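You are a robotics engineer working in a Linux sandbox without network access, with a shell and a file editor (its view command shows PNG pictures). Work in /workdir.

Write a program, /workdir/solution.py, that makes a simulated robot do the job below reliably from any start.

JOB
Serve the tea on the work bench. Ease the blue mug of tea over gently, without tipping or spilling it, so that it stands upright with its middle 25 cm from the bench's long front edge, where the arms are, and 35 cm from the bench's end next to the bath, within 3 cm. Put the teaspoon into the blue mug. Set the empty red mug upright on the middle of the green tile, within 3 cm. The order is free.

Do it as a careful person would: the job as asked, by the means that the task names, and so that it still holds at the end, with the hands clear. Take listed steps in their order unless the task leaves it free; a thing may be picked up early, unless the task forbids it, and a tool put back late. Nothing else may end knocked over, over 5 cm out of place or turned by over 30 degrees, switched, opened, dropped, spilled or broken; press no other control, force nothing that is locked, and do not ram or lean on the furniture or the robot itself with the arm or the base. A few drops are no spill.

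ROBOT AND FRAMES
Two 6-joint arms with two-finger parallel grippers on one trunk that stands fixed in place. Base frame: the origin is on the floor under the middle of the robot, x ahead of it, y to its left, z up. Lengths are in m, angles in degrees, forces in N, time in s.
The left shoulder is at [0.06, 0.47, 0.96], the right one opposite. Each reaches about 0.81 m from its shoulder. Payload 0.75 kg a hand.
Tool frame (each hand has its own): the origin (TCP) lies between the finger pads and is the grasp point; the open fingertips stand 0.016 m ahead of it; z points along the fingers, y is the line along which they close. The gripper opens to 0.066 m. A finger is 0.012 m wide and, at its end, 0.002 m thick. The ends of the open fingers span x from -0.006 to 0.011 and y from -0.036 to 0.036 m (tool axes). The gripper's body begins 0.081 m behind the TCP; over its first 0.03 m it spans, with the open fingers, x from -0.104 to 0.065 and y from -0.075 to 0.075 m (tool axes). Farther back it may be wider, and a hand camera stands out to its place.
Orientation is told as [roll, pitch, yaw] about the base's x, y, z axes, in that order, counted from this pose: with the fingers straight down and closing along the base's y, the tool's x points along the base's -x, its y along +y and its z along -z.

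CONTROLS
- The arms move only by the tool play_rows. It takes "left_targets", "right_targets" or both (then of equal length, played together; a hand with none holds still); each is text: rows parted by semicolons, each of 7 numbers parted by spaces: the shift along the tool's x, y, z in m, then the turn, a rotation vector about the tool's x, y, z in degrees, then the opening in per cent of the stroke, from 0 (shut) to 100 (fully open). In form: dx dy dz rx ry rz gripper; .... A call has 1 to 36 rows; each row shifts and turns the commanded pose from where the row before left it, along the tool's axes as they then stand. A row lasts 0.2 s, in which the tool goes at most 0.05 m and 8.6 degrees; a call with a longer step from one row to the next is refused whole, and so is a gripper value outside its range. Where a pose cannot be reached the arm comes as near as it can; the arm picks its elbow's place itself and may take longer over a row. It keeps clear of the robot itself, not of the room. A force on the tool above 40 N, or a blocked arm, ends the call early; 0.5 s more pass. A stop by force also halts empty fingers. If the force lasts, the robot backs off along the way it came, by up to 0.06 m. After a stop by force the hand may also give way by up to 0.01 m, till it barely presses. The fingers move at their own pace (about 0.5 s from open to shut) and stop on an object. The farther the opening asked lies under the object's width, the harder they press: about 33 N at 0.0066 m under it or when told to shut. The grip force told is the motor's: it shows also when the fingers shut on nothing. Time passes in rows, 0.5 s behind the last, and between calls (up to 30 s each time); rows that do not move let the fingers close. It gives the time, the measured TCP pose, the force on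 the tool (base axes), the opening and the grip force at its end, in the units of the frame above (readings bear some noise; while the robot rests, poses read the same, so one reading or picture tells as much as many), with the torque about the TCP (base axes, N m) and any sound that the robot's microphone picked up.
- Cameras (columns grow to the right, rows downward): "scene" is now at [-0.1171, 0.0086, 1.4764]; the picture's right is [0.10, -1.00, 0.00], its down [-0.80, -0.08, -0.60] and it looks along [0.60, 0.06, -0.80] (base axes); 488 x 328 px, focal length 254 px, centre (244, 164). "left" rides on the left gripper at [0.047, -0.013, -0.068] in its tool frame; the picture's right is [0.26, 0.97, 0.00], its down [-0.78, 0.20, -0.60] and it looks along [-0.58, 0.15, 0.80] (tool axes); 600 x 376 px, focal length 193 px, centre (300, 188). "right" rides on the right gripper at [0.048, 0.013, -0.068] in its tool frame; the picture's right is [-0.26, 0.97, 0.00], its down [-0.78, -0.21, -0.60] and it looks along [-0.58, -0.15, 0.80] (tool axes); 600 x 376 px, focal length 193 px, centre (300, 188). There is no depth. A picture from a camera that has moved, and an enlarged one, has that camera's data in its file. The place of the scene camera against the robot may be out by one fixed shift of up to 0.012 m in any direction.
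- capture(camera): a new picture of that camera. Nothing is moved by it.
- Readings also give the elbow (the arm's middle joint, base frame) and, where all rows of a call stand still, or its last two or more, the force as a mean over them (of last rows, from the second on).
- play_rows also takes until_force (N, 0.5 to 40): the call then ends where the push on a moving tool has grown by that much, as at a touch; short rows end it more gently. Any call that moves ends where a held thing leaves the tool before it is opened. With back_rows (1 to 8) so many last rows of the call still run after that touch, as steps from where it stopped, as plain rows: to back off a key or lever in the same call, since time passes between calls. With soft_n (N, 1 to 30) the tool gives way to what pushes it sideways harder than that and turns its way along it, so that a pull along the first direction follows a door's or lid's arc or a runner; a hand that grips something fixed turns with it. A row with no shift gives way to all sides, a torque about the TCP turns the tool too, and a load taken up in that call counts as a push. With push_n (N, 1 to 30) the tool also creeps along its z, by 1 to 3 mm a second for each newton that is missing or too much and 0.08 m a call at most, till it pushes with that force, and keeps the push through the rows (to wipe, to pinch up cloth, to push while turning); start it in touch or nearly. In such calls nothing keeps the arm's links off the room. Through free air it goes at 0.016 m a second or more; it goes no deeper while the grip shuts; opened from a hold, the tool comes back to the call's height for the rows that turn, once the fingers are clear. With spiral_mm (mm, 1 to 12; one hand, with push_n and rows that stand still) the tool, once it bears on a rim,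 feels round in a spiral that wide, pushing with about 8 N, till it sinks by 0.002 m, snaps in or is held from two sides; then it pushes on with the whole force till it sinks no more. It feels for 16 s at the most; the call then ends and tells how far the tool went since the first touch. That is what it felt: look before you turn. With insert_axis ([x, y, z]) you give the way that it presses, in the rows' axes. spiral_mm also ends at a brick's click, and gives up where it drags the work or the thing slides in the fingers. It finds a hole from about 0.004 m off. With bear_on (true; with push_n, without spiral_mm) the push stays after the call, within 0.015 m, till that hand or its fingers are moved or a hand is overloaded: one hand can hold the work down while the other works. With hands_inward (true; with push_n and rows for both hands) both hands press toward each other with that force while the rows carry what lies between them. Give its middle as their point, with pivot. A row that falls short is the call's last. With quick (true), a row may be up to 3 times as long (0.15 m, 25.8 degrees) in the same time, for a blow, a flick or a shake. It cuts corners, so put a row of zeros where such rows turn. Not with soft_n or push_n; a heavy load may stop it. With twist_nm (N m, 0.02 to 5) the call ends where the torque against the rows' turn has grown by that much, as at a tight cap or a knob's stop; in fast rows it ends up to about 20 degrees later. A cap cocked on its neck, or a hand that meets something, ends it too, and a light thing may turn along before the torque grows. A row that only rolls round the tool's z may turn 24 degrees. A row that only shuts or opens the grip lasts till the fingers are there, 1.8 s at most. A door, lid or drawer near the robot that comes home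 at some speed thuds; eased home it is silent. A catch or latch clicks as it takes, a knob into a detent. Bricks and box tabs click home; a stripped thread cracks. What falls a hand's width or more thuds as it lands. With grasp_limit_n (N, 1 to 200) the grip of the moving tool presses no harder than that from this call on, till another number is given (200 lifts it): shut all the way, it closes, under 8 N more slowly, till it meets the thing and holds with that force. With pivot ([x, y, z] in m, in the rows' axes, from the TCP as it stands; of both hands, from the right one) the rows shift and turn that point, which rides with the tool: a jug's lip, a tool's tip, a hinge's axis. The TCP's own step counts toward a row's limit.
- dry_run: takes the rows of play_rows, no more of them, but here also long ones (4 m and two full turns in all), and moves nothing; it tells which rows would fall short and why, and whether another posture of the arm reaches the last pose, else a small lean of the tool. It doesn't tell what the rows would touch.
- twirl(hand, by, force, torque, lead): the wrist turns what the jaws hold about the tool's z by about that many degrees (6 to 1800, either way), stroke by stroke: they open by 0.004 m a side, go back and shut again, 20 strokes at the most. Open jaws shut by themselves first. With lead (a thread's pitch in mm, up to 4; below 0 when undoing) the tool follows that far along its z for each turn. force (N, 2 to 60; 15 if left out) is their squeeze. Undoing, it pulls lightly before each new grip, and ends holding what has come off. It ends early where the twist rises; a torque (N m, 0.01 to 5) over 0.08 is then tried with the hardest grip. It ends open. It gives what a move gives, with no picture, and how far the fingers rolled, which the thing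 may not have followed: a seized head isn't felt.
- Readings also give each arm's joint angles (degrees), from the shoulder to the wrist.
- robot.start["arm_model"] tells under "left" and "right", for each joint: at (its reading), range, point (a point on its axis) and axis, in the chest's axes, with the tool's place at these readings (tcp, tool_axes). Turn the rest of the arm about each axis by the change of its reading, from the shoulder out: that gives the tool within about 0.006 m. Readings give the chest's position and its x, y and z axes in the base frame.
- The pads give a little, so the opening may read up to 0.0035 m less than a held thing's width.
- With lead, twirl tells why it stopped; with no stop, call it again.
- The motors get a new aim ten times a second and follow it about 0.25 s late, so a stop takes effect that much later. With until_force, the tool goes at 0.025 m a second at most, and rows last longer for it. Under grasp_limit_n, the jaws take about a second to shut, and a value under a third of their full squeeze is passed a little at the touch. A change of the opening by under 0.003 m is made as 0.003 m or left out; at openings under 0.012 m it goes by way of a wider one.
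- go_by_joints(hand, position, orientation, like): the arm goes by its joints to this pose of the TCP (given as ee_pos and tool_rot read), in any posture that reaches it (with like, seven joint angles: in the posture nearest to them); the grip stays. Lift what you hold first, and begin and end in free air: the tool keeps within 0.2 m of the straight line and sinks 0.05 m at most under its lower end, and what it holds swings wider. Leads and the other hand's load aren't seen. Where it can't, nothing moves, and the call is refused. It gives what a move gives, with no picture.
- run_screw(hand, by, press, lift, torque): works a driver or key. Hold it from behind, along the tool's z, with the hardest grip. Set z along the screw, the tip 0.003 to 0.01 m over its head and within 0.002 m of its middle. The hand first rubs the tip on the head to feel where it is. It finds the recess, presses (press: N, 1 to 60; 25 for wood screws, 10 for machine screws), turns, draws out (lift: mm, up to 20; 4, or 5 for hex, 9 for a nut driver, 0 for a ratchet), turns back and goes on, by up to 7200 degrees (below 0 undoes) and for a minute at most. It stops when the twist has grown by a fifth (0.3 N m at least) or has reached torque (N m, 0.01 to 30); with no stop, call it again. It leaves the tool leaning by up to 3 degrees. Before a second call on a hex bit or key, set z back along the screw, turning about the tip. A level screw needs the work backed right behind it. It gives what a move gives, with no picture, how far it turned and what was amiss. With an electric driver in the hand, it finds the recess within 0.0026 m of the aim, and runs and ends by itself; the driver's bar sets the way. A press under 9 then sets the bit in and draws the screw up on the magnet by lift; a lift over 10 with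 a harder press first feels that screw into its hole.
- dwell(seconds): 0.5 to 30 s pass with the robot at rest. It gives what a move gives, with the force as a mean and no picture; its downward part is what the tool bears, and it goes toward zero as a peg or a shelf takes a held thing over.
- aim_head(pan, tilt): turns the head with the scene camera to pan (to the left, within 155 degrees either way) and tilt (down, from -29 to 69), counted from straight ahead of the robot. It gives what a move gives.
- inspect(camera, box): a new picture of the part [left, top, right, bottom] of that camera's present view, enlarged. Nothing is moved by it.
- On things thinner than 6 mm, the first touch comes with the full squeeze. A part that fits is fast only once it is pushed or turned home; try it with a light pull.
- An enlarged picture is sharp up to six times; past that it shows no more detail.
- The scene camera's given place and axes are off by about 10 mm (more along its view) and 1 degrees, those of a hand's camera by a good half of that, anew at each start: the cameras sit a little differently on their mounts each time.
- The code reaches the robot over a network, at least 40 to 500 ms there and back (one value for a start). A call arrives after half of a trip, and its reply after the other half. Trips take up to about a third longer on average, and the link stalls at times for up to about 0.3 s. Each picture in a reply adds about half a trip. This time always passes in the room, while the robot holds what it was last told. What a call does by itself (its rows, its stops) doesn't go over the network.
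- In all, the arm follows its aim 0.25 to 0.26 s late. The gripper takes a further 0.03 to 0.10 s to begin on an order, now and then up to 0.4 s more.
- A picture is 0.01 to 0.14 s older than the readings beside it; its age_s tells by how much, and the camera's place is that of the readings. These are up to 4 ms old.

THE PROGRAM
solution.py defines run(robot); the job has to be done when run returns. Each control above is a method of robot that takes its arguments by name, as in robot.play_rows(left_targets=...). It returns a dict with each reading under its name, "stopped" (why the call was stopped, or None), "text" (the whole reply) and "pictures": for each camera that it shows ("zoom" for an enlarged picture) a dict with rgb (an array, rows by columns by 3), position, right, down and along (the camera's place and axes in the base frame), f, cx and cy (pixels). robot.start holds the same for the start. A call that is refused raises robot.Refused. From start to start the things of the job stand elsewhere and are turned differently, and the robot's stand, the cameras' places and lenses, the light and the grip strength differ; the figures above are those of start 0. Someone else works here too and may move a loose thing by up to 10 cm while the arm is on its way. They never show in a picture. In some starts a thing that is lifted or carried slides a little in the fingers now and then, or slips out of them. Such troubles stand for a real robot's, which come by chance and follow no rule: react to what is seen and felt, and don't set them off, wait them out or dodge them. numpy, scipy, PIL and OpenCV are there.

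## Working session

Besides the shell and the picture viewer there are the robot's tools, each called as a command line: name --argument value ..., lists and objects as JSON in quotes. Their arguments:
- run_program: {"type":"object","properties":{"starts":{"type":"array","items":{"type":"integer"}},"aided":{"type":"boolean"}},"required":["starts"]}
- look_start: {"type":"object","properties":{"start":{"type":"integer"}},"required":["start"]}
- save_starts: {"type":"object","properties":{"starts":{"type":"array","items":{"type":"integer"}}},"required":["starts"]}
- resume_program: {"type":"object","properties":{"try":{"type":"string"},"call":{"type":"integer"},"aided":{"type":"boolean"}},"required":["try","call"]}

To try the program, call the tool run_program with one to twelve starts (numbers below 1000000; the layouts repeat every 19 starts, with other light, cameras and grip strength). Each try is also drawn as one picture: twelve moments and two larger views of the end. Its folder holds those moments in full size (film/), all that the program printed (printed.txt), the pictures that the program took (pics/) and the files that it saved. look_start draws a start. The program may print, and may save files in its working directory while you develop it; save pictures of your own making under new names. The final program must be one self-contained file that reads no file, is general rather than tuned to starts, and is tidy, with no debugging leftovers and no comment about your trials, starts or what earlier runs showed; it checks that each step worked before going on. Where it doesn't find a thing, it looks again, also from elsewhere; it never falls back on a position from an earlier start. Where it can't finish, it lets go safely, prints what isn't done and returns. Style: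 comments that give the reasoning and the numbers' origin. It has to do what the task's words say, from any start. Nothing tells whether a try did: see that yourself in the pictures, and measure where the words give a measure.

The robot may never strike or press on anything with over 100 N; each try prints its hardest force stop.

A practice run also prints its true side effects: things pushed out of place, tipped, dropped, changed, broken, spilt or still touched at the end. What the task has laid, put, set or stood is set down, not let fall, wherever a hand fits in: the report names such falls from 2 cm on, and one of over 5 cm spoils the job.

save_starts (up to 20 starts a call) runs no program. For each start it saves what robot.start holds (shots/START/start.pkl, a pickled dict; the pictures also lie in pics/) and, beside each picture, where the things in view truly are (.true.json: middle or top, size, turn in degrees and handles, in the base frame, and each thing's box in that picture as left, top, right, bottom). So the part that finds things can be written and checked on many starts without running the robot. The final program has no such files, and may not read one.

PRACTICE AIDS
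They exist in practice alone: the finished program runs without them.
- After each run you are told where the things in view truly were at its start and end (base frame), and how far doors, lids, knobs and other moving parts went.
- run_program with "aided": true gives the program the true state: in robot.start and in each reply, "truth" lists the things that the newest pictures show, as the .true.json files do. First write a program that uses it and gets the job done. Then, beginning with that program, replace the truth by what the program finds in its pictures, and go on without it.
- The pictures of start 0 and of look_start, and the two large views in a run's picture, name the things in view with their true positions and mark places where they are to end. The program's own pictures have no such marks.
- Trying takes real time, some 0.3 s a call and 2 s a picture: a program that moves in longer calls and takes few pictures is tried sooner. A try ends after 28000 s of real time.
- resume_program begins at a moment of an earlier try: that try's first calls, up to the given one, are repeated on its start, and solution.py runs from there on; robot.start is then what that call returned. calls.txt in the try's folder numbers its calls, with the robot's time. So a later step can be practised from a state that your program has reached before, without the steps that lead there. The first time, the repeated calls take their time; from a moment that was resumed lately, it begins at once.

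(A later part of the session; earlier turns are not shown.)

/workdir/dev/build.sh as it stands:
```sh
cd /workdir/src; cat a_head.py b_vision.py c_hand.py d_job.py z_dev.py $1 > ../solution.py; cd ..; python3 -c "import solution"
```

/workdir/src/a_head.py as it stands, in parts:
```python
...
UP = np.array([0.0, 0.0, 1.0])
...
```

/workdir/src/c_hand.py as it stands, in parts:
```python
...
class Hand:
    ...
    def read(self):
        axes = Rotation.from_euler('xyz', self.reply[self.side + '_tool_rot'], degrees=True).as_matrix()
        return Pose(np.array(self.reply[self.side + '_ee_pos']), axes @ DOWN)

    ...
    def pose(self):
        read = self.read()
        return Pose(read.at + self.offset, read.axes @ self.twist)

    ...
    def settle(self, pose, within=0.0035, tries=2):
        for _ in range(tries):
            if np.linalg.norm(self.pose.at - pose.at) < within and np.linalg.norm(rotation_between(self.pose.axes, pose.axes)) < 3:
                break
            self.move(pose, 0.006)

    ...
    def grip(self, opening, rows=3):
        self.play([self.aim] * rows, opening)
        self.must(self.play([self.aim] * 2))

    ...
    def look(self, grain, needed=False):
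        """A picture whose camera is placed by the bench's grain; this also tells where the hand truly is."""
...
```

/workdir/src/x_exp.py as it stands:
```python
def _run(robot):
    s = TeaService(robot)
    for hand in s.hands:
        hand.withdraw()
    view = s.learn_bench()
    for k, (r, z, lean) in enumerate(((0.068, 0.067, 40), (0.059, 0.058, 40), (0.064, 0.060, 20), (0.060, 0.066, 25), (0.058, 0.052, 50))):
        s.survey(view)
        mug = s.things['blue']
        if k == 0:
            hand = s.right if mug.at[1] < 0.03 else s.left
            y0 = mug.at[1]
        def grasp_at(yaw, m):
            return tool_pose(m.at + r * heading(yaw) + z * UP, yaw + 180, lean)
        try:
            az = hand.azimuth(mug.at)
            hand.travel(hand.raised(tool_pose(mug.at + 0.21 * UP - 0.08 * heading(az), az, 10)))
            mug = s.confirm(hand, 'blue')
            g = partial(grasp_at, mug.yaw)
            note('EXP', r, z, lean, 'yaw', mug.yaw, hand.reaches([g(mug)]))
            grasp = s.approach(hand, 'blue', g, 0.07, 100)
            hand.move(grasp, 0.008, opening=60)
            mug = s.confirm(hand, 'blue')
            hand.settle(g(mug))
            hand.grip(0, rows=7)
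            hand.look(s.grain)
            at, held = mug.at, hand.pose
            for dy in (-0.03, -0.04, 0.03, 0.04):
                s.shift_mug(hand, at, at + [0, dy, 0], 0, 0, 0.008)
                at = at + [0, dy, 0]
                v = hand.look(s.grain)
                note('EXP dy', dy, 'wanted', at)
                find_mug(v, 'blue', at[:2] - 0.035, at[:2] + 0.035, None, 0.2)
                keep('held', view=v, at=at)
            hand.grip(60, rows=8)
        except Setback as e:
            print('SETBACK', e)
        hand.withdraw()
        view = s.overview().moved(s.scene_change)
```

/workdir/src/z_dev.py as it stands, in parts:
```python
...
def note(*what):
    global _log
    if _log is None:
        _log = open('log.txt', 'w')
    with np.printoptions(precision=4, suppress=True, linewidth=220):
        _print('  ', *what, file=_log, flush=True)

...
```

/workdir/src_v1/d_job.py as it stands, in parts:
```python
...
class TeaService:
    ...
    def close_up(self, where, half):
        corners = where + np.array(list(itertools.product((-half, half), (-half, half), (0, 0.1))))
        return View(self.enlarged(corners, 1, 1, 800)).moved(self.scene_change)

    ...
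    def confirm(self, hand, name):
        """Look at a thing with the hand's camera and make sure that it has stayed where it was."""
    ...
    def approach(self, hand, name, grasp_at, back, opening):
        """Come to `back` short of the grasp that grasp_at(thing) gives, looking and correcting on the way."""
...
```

View /workdir/dev/o.png

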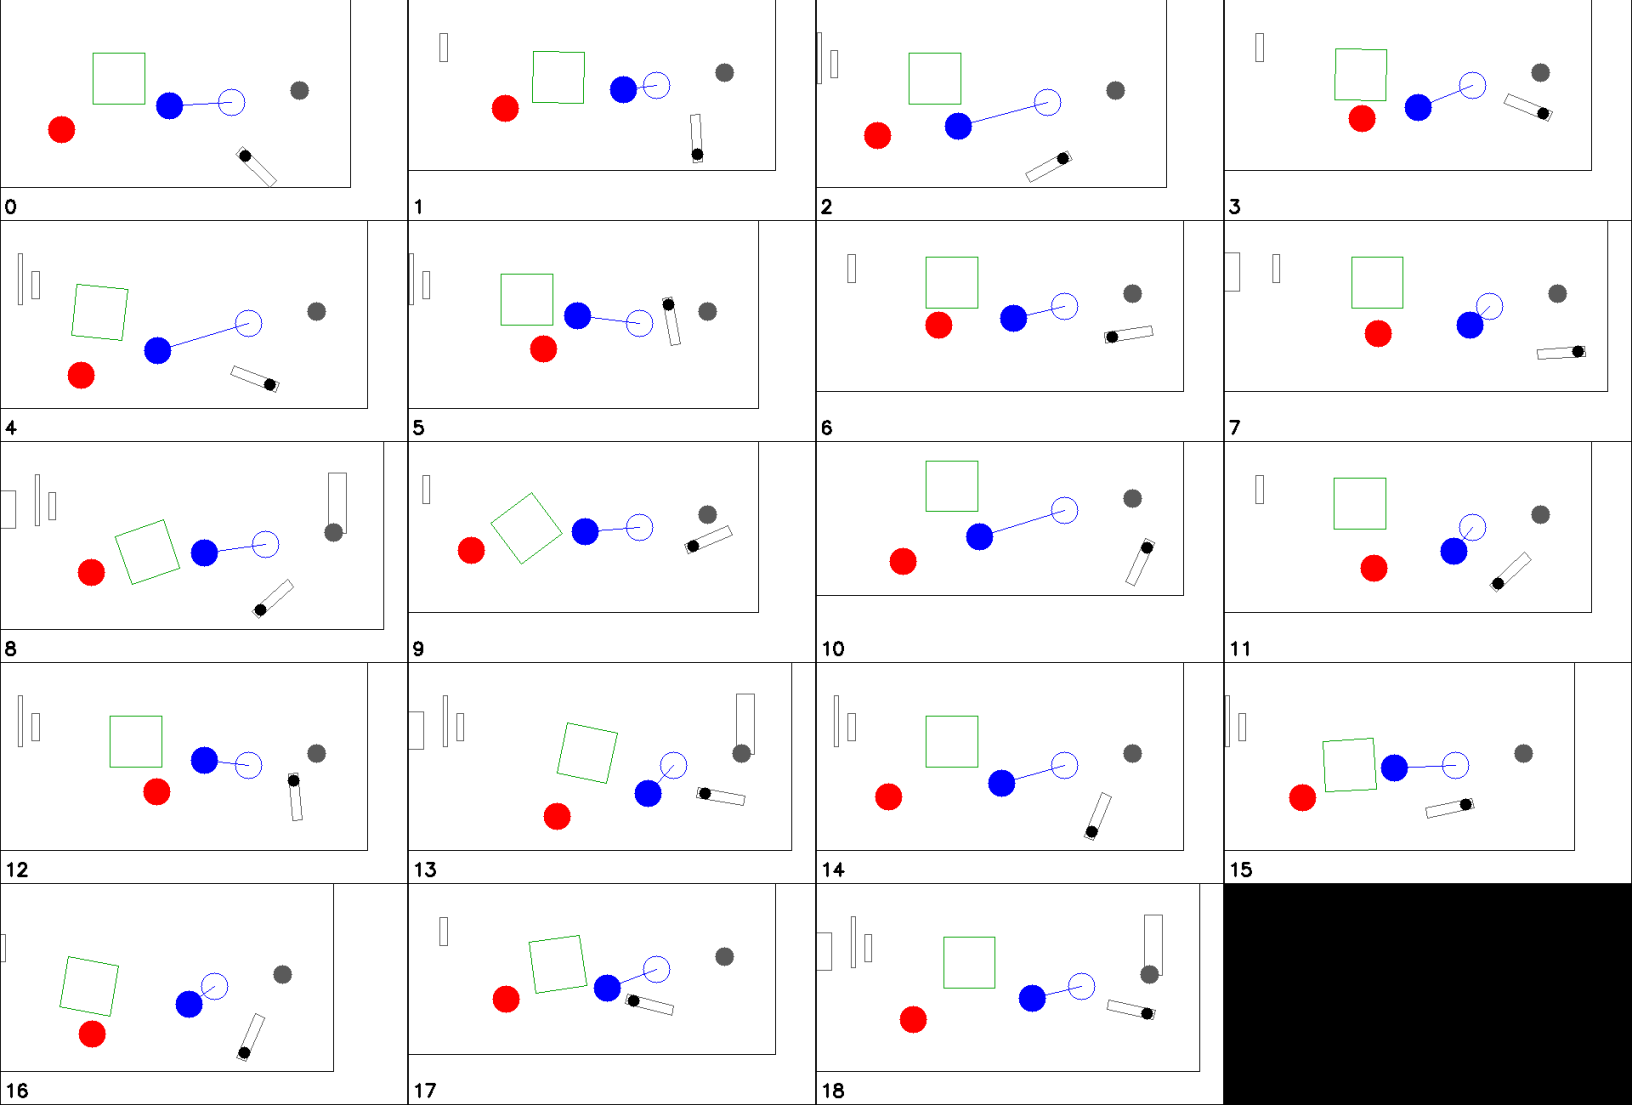

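```bash
cd /workdir; python3 - <<'E'
s=open('src/x_exp.py').read()
s=s.replace("for k, (r, z, lean) in enumerate(((0.068, 0.067, 40), (0.059, 0.058, 40), (0.064, 0.060, 20), (0.060, 0.066, 25), (0.058, 0.052, 50))):",
"for k, (r, z, lean, op) in enumerate(((0.059, 0.032, 35, 0), (0.062, 0.033, 45, 0), (0.059, 0.032, 35, 23), (0.059, 0.036, 25, 0))):")
s=s.replace("note('EXP', r, z, lean,","note('EXP', r, z, lean, op,")
s=s.replace("""            mug = s.confirm(hand, 'blue')
            hand.settle(g(mug))
            hand.grip(0, rows=7)
""","""            hand.settle(g(mug), 0.0025)
            hand.look(s.grain)
            hand.grip(op, rows=7)
            note('GRIP', hand.width, hand.pose.at - mug.at)
            s.close_up(mug.at + 0.02 * UP, 0.09)
""")
s=s.replace("""            grasp = s.approach(hand, 'blue', g, 0.07, 100)
""","""            grasp = s.approach(hand, 'blue', g, 0.07, 100)
            mug = s.things['blue']
""")
s=s.replace("                v = hand.look(s.grain)\n","                s.close_up(at + 0.02 * UP, 0.09)\n                v = hand.look(s.grain)\n")
open('src/x_exp.py','w').write(s)
E
sh dev/build.sh x_exp.py
```

```text
(no output)
```

run_program --starts '[1,0]' --aided true

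```text
start 1: the program ran to its end; ended at 261 s after 167 calls; force stops 0; side effects: none; picture: runs/012_start1/film.png
truly, at the start (base frame, m): mug middle [0.467, -0.034, 0.907], turned 180.0 degrees; work bench top [0.64, 0.37, 0.86], turned -180.0 degrees; teaspoon middle [0.343, -0.249, 0.867], turned -177.0 degrees; mug middle [0.413, 0.313, 0.907], turned 180.0 degrees; wall tile middle [0.523, 0.157, 0.863], turned -1.0 degrees; roller wheel middle [0.535, -0.33, 0.881], turned to 0.0 degrees (shut 0.0, open 360.0)
truly, at the end (base frame, m): mug middle [0.484, -0.046, 0.907], turned 174.0 degrees; work bench top [0.64, 0.37, 0.86], turned -180.0 degrees; teaspoon middle [0.343, -0.249, 0.867], turned -177.0 degrees; mug middle [0.413, 0.313, 0.907], turned 180.0 degrees; wall tile middle [0.523, 0.157, 0.863], turned -1.0 degrees; roller wheel middle [0.535, -0.33, 0.881], turned to 0.0 degrees (shut 0.0, open 360.0); levelling wedge middle [0.61, 0.495, 0.868], turned -180.0 degrees
truly, parts that move: roller wheel turns from 0 (shut) to 360 (open) degrees: 0 at the start, 0 to 0 on the way, 0 at the end; stud finder button slides from 0 (shut) to 3 (open) mm: -0 at the start, -0 to -0 on the way, -0 at the end

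start 0: the program ran to its end; ended at 231 s after 164 calls; force stops 0; side effects: none; picture: runs/012_start0/film.png
truly, at the start (base frame, m): mug middle [0.42, 0.102, 0.907], turned 180.0 degrees; work bench top [0.59, 0.42, 0.86], turned -180.0 degrees; teaspoon middle [0.258, -0.154, 0.867], turned 45.0 degrees; mug middle [0.351, 0.42, 0.907], turned 180.0 degrees; wall tile middle [0.52, 0.25, 0.863], turned -180.0 degrees; roller wheel middle [0.485, -0.28, 0.881], turned to 0.0 degrees (shut 0.0, open 360.0)
truly, at the end (base frame, m): mug middle [0.418, 0.027, 0.907], turned 161.0 degrees; work bench top [0.59, 0.42, 0.86], turned -180.0 degrees; teaspoon middle [0.258, -0.154, 0.867], turned 45.0 degrees; mug middle [0.351, 0.42, 0.907], turned 180.0 degrees; wall tile middle [0.52, 0.25, 0.863], turned -180.0 degrees; levelling wedge middle [0.56, 0.545, 0.868], turned -180.0 degrees; roller wheel middle [0.485, -0.28, 0.881], turned to 0.0 degrees (shut 0.0, open 360.0); carpenter's pencil middle [0.58, 0.59, 0.863], turned -180.0 degrees; stud finder middle [0.55, 0.69, 0.874], turned -90.0 degrees
truly, parts that move: roller wheel turns from 0 (shut) to 360 (open) degrees: 0 at the start, 0 to 0 on the way, 0 at the end; stud finder button slides from 0 (shut) to 3 (open) mm: -0 at the start, -0 to -0 on the way, -0 at the end
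SETBACK the left hand was stopped: stopped in row 6 (left hand): the held thing left the tool; the commanded pose is now the measured one
```

```bash
cd /workdir; cat > dev/exp.sh <<'E'
for d in "$@"; do echo == $d; awk '/EXP [0-9]/{print; on=0} /GRIP/{on=1; print} on&&/TRUE mug/{print} on&&/blue mug/{print} on&&/NO GRAIN/{print} /8 rows/{on=0} />>/{print}' $d/log.txt | cut -c1-100; done
E
sh dev/exp.sh runs/012_start1 runs/012_start0
```

```text
== runs/012_start1
   EXP 0.059 0.032 35 0 yaw -178.0 True
   GRIP 0.0156 [-0.0575 -0.001   0.0312]
   TRUE mug (0.467, -0.034, 0.907) -180.0 0 [0.86, 0.955]
   TRUE mug (0.466, -0.052, 0.908) -174.0 0 [0.86, 0.955]
   blue mug [ 0.4842 -0.0672  0.8619 -0.2464 -0.1728] score 0.33 handle -2 -0.00
   TRUE mug (0.466, -0.092, 0.908) -174.0 0 [0.86, 0.955]
   blue mug [ 0.4842 -0.1077  0.862  -0.446   0.0141] score 0.34 handle -2 -0.00
   TRUE mug (0.47, -0.079, 0.907) -179.0 0 [0.86, 0.955]
   blue mug [ 0.4889 -0.097   0.8622  0.2423  0.4341] score 0.25 handle -6 -0.00
   TRUE mug (0.472, -0.04, 0.907) 179.0 0 [0.86, 0.955]
   blue mug [ 0.4907 -0.0557  0.8615 -0.9454  0.2509] score 0.26 handle -4 -0.00
   EXP 0.062 0.033 45 0 yaw -180.0 True
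   GRIP 0.0141 [-0.0597  0.0027  0.0359]
   TRUE mug (0.469, -0.057, 0.908) -179.0 1 [0.859, 0.956]
   blue mug [ 0.4892 -0.0756  0.8619  0.3928 -0.213 ] score 0.48 handle -4 -0.00
   TRUE mug (0.469, -0.096, 0.908) -179.0 1 [0.859, 0.956]
   blue mug [ 0.4888 -0.1148  0.862   0.3294 -0.236 ] score 0.49 handle -4 -0.00
   TRUE mug (0.475, -0.083, 0.907) 179.0 0 [0.86, 0.955]
   blue mug [ 0.4937 -0.1023  0.862   0.3434 -0.0375] score 0.50 handle -6 -0.00
   TRUE mug (0.475, -0.042, 0.907) 179.0 0 [0.86, 0.955]
   TRUE mug (0.476, -0.042, 0.907) 179.0 0 [0.86, 0.955]
   blue mug [ 0.4946 -0.061   0.8617  0.3268  0.0964] score 0.48 handle -6 -0.00
   EXP 0.059 0.032 35 23 yaw -180.0 True
   GRIP 0.0148 [-0.0573  0.0025  0.0322]
   TRUE mug (0.476, -0.04, 0.908) 178.0 0 [0.86, 0.955]
   TRUE mug (0.474, -0.059, 0.908) -178.0 0 [0.86, 0.955]
   blue mug [ 0.4935 -0.0766  0.8617 -1.0121  0.2965] score 0.30 handle -4 -0.00
   TRUE mug (0.475, -0.099, 0.907) -178.0 0 [0.86, 0.955]
   blue mug [ 0.4933 -0.1158  0.8619 -0.4048  0.3171] score 0.30 handle -4 -0.00
   TRUE mug (0.478, -0.082, 0.908) 179.0 1 [0.86, 0.956]
   TRUE mug (0.478, -0.081, 0.908) 179.0 1 [0.86, 0.956]
   blue mug [ 0.4856 -0.0955  0.8602 -0.4636  0.06  ] score 0.18 handle -4 -0.00
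   TRUE mug (0.479, -0.042, 0.908) 179.0 0 [0.86, 0.956]
   blue mug [ 0.4962 -0.0561  0.8624 -0.6716 -0.0049] score 0.30 handle -6 -0.00
   EXP 0.059 0.036 25 0 yaw -180.0 True
   GRIP 0.0141 [-0.0588  0.0021  0.0364]
   TRUE mug (0.476, -0.06, 0.908) -179.0 1 [0.859, 0.956]
   blue mug [ 0.4867 -0.0728  0.8606 -1.5899 -0.7406] score 0.22 handle -2 -0.00
   TRUE mug (0.476, -0.1, 0.908) -179.0 1 [0.859, 0.957]
   blue mug [ 0.4849 -0.1101  0.8606 -1.561  -0.518 ] score 0.24 handle -2 -0.00
   TRUE mug (0.482, -0.089, 0.907) 179.0 0 [0.86, 0.955]
   TRUE mug (0.482, -0.088, 0.907) 179.0 0 [0.86, 0.955]
   blue mug [ 0.4931 -0.1008  0.8604 -1.5459  0.2326] score 0.23 handle -4 -0.00
   TRUE mug (0.484, -0.05, 0.907) 178.0 0 [0.86, 0.955]
   blue mug [ 0.4949 -0.0618  0.8603 -1.5628  0.1362] score 0.20 handle -4 -0.00
== runs/012_start0
   EXP 0.059 0.032 35 0 yaw 178.0 True
   GRIP 0.014 [-0.0557  0.0031  0.0329]
   TRUE mug (0.42, 0.103, 0.907) 178.0 0 [0.86, 0.955]
   TRUE mug (0.423, 0.076, 0.907) 179.0 0 [0.86, 0.955]
   blue mug [0.4354 0.0986 0.8618 0.7129 0.0896] score 0.44 handle 8 -0.00
   TRUE mug (0.423, 0.035, 0.907) 179.0 0 [0.86, 0.955]
   blue mug [0.4358 0.0582 0.8618 0.7271 0.2467] score 0.44 handle 8 -0.00
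   TRUE mug (0.418, 0.052, 0.908) 177.0 1 [0.859, 0.956]
   blue mug [0.4307 0.075  0.8619 0.7715 0.3884] score 0.44 handle 6 -0.00
   TRUE mug (0.417, 0.092, 0.908) 177.0 1 [0.859, 0.956]
   blue mug [0.43   0.1147 0.8619 0.7219 0.2783] score 0.44 handle 6 -0.00
   EXP 0.062 0.033 45 0 yaw 174.0 True
   GRIP 0.0138 [-0.0585  0.0074  0.0341]
   TRUE mug (0.421, 0.069, 0.907) 175.0 0 [0.86, 0.955]
   blue mug [0.4331 0.0922 0.8615 1.387  0.7123] score 0.44 handle 4 -0.00
   TRUE mug (0.421, 0.028, 0.907) 175.0 0 [0.86, 0.955]
   blue mug [0.4338 0.0503 0.8615 1.1352 0.5558] score 0.44 handle 2 -0.00
   TRUE mug (0.416, 0.045, 0.908) 173.0 1 [0.859, 0.956]
   blue mug [0.4277 0.0681 0.8618 1.1025 0.484 ] score 0.43 handle 2 -0.00
   TRUE mug (0.414, 0.085, 0.908) 173.0 1 [0.859, 0.956]
   blue mug [0.4267 0.1081 0.8618 1.1932 0.4896] score 0.44 handle 2 -0.00
   EXP 0.059 0.032 35 23 yaw 170.0 True
   GRIP 0.0154 [-0.0545  0.0108  0.0333]
   TRUE mug (0.416, 0.088, 0.907) 169.0 0 [0.86, 0.955]
   TRUE mug (0.418, 0.069, 0.907) -180.0 0 [0.86, 0.955]
   TRUE mug (0.418, 0.068, 0.907) -180.0 0 [0.86, 0.955]
   blue mug [0.4303 0.0914 0.8617 0.3462 0.2631] score 0.42 handle 2 -0.00
   TRUE mug (0.419, 0.03, 0.907) -177.0 0 [0.86, 0.955]
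   TRUE mug (0.419, 0.029, 0.907) -177.0 0 [0.86, 0.955]
   blue mug [0.4319 0.0533 0.8619 0.3395 0.0421] score 0.44 handle 2 -0.00
   >> SETBACK the left hand was stopped: stopped in row 6 (left hand): the held thing left the tool;
   TRUE mug (0.419, 0.033, 0.907) 163.0 0 [0.86, 0.955]
   blue mug [0.4319 0.0517 0.8598 1.0366 0.4491] score 0.64 handle -174 -0.01
   blue mug [ 0.4326  0.0475  0.8598  0.0192 -0.2311] score 0.43 handle 164 0.32
   EXP 0.059 0.036 25 0 yaw 164.0 True
   GRIP 0.014 [-0.0552  0.0172  0.0353]
   TRUE mug (0.423, 0.008, 0.907) 165.0 0 [0.86, 0.955]
   blue mug [0.435  0.0191 0.8622 0.9792 0.2241] score 0.30 handle -10 -0.00
   TRUE mug (0.424, -0.031, 0.908) 165.0 0 [0.86, 0.955]
   blue mug [ 0.4357 -0.0126  0.8616  0.7893  0.6247] score 0.29 handle -8 -0.00
   TRUE mug (0.417, -0.014, 0.908) 163.0 1 [0.859, 0.956]
   blue mug [0.4293 0.0036 0.8619 0.9634 0.721 ] score 0.30 handle -10 -0.00
   TRUE mug (0.416, 0.025, 0.908) 163.0 1 [0.859, 0.957]
   blue mug [0.4288 0.0435 0.8617 0.6199 0.5076] score 0.30 handle -10 -0.00
```

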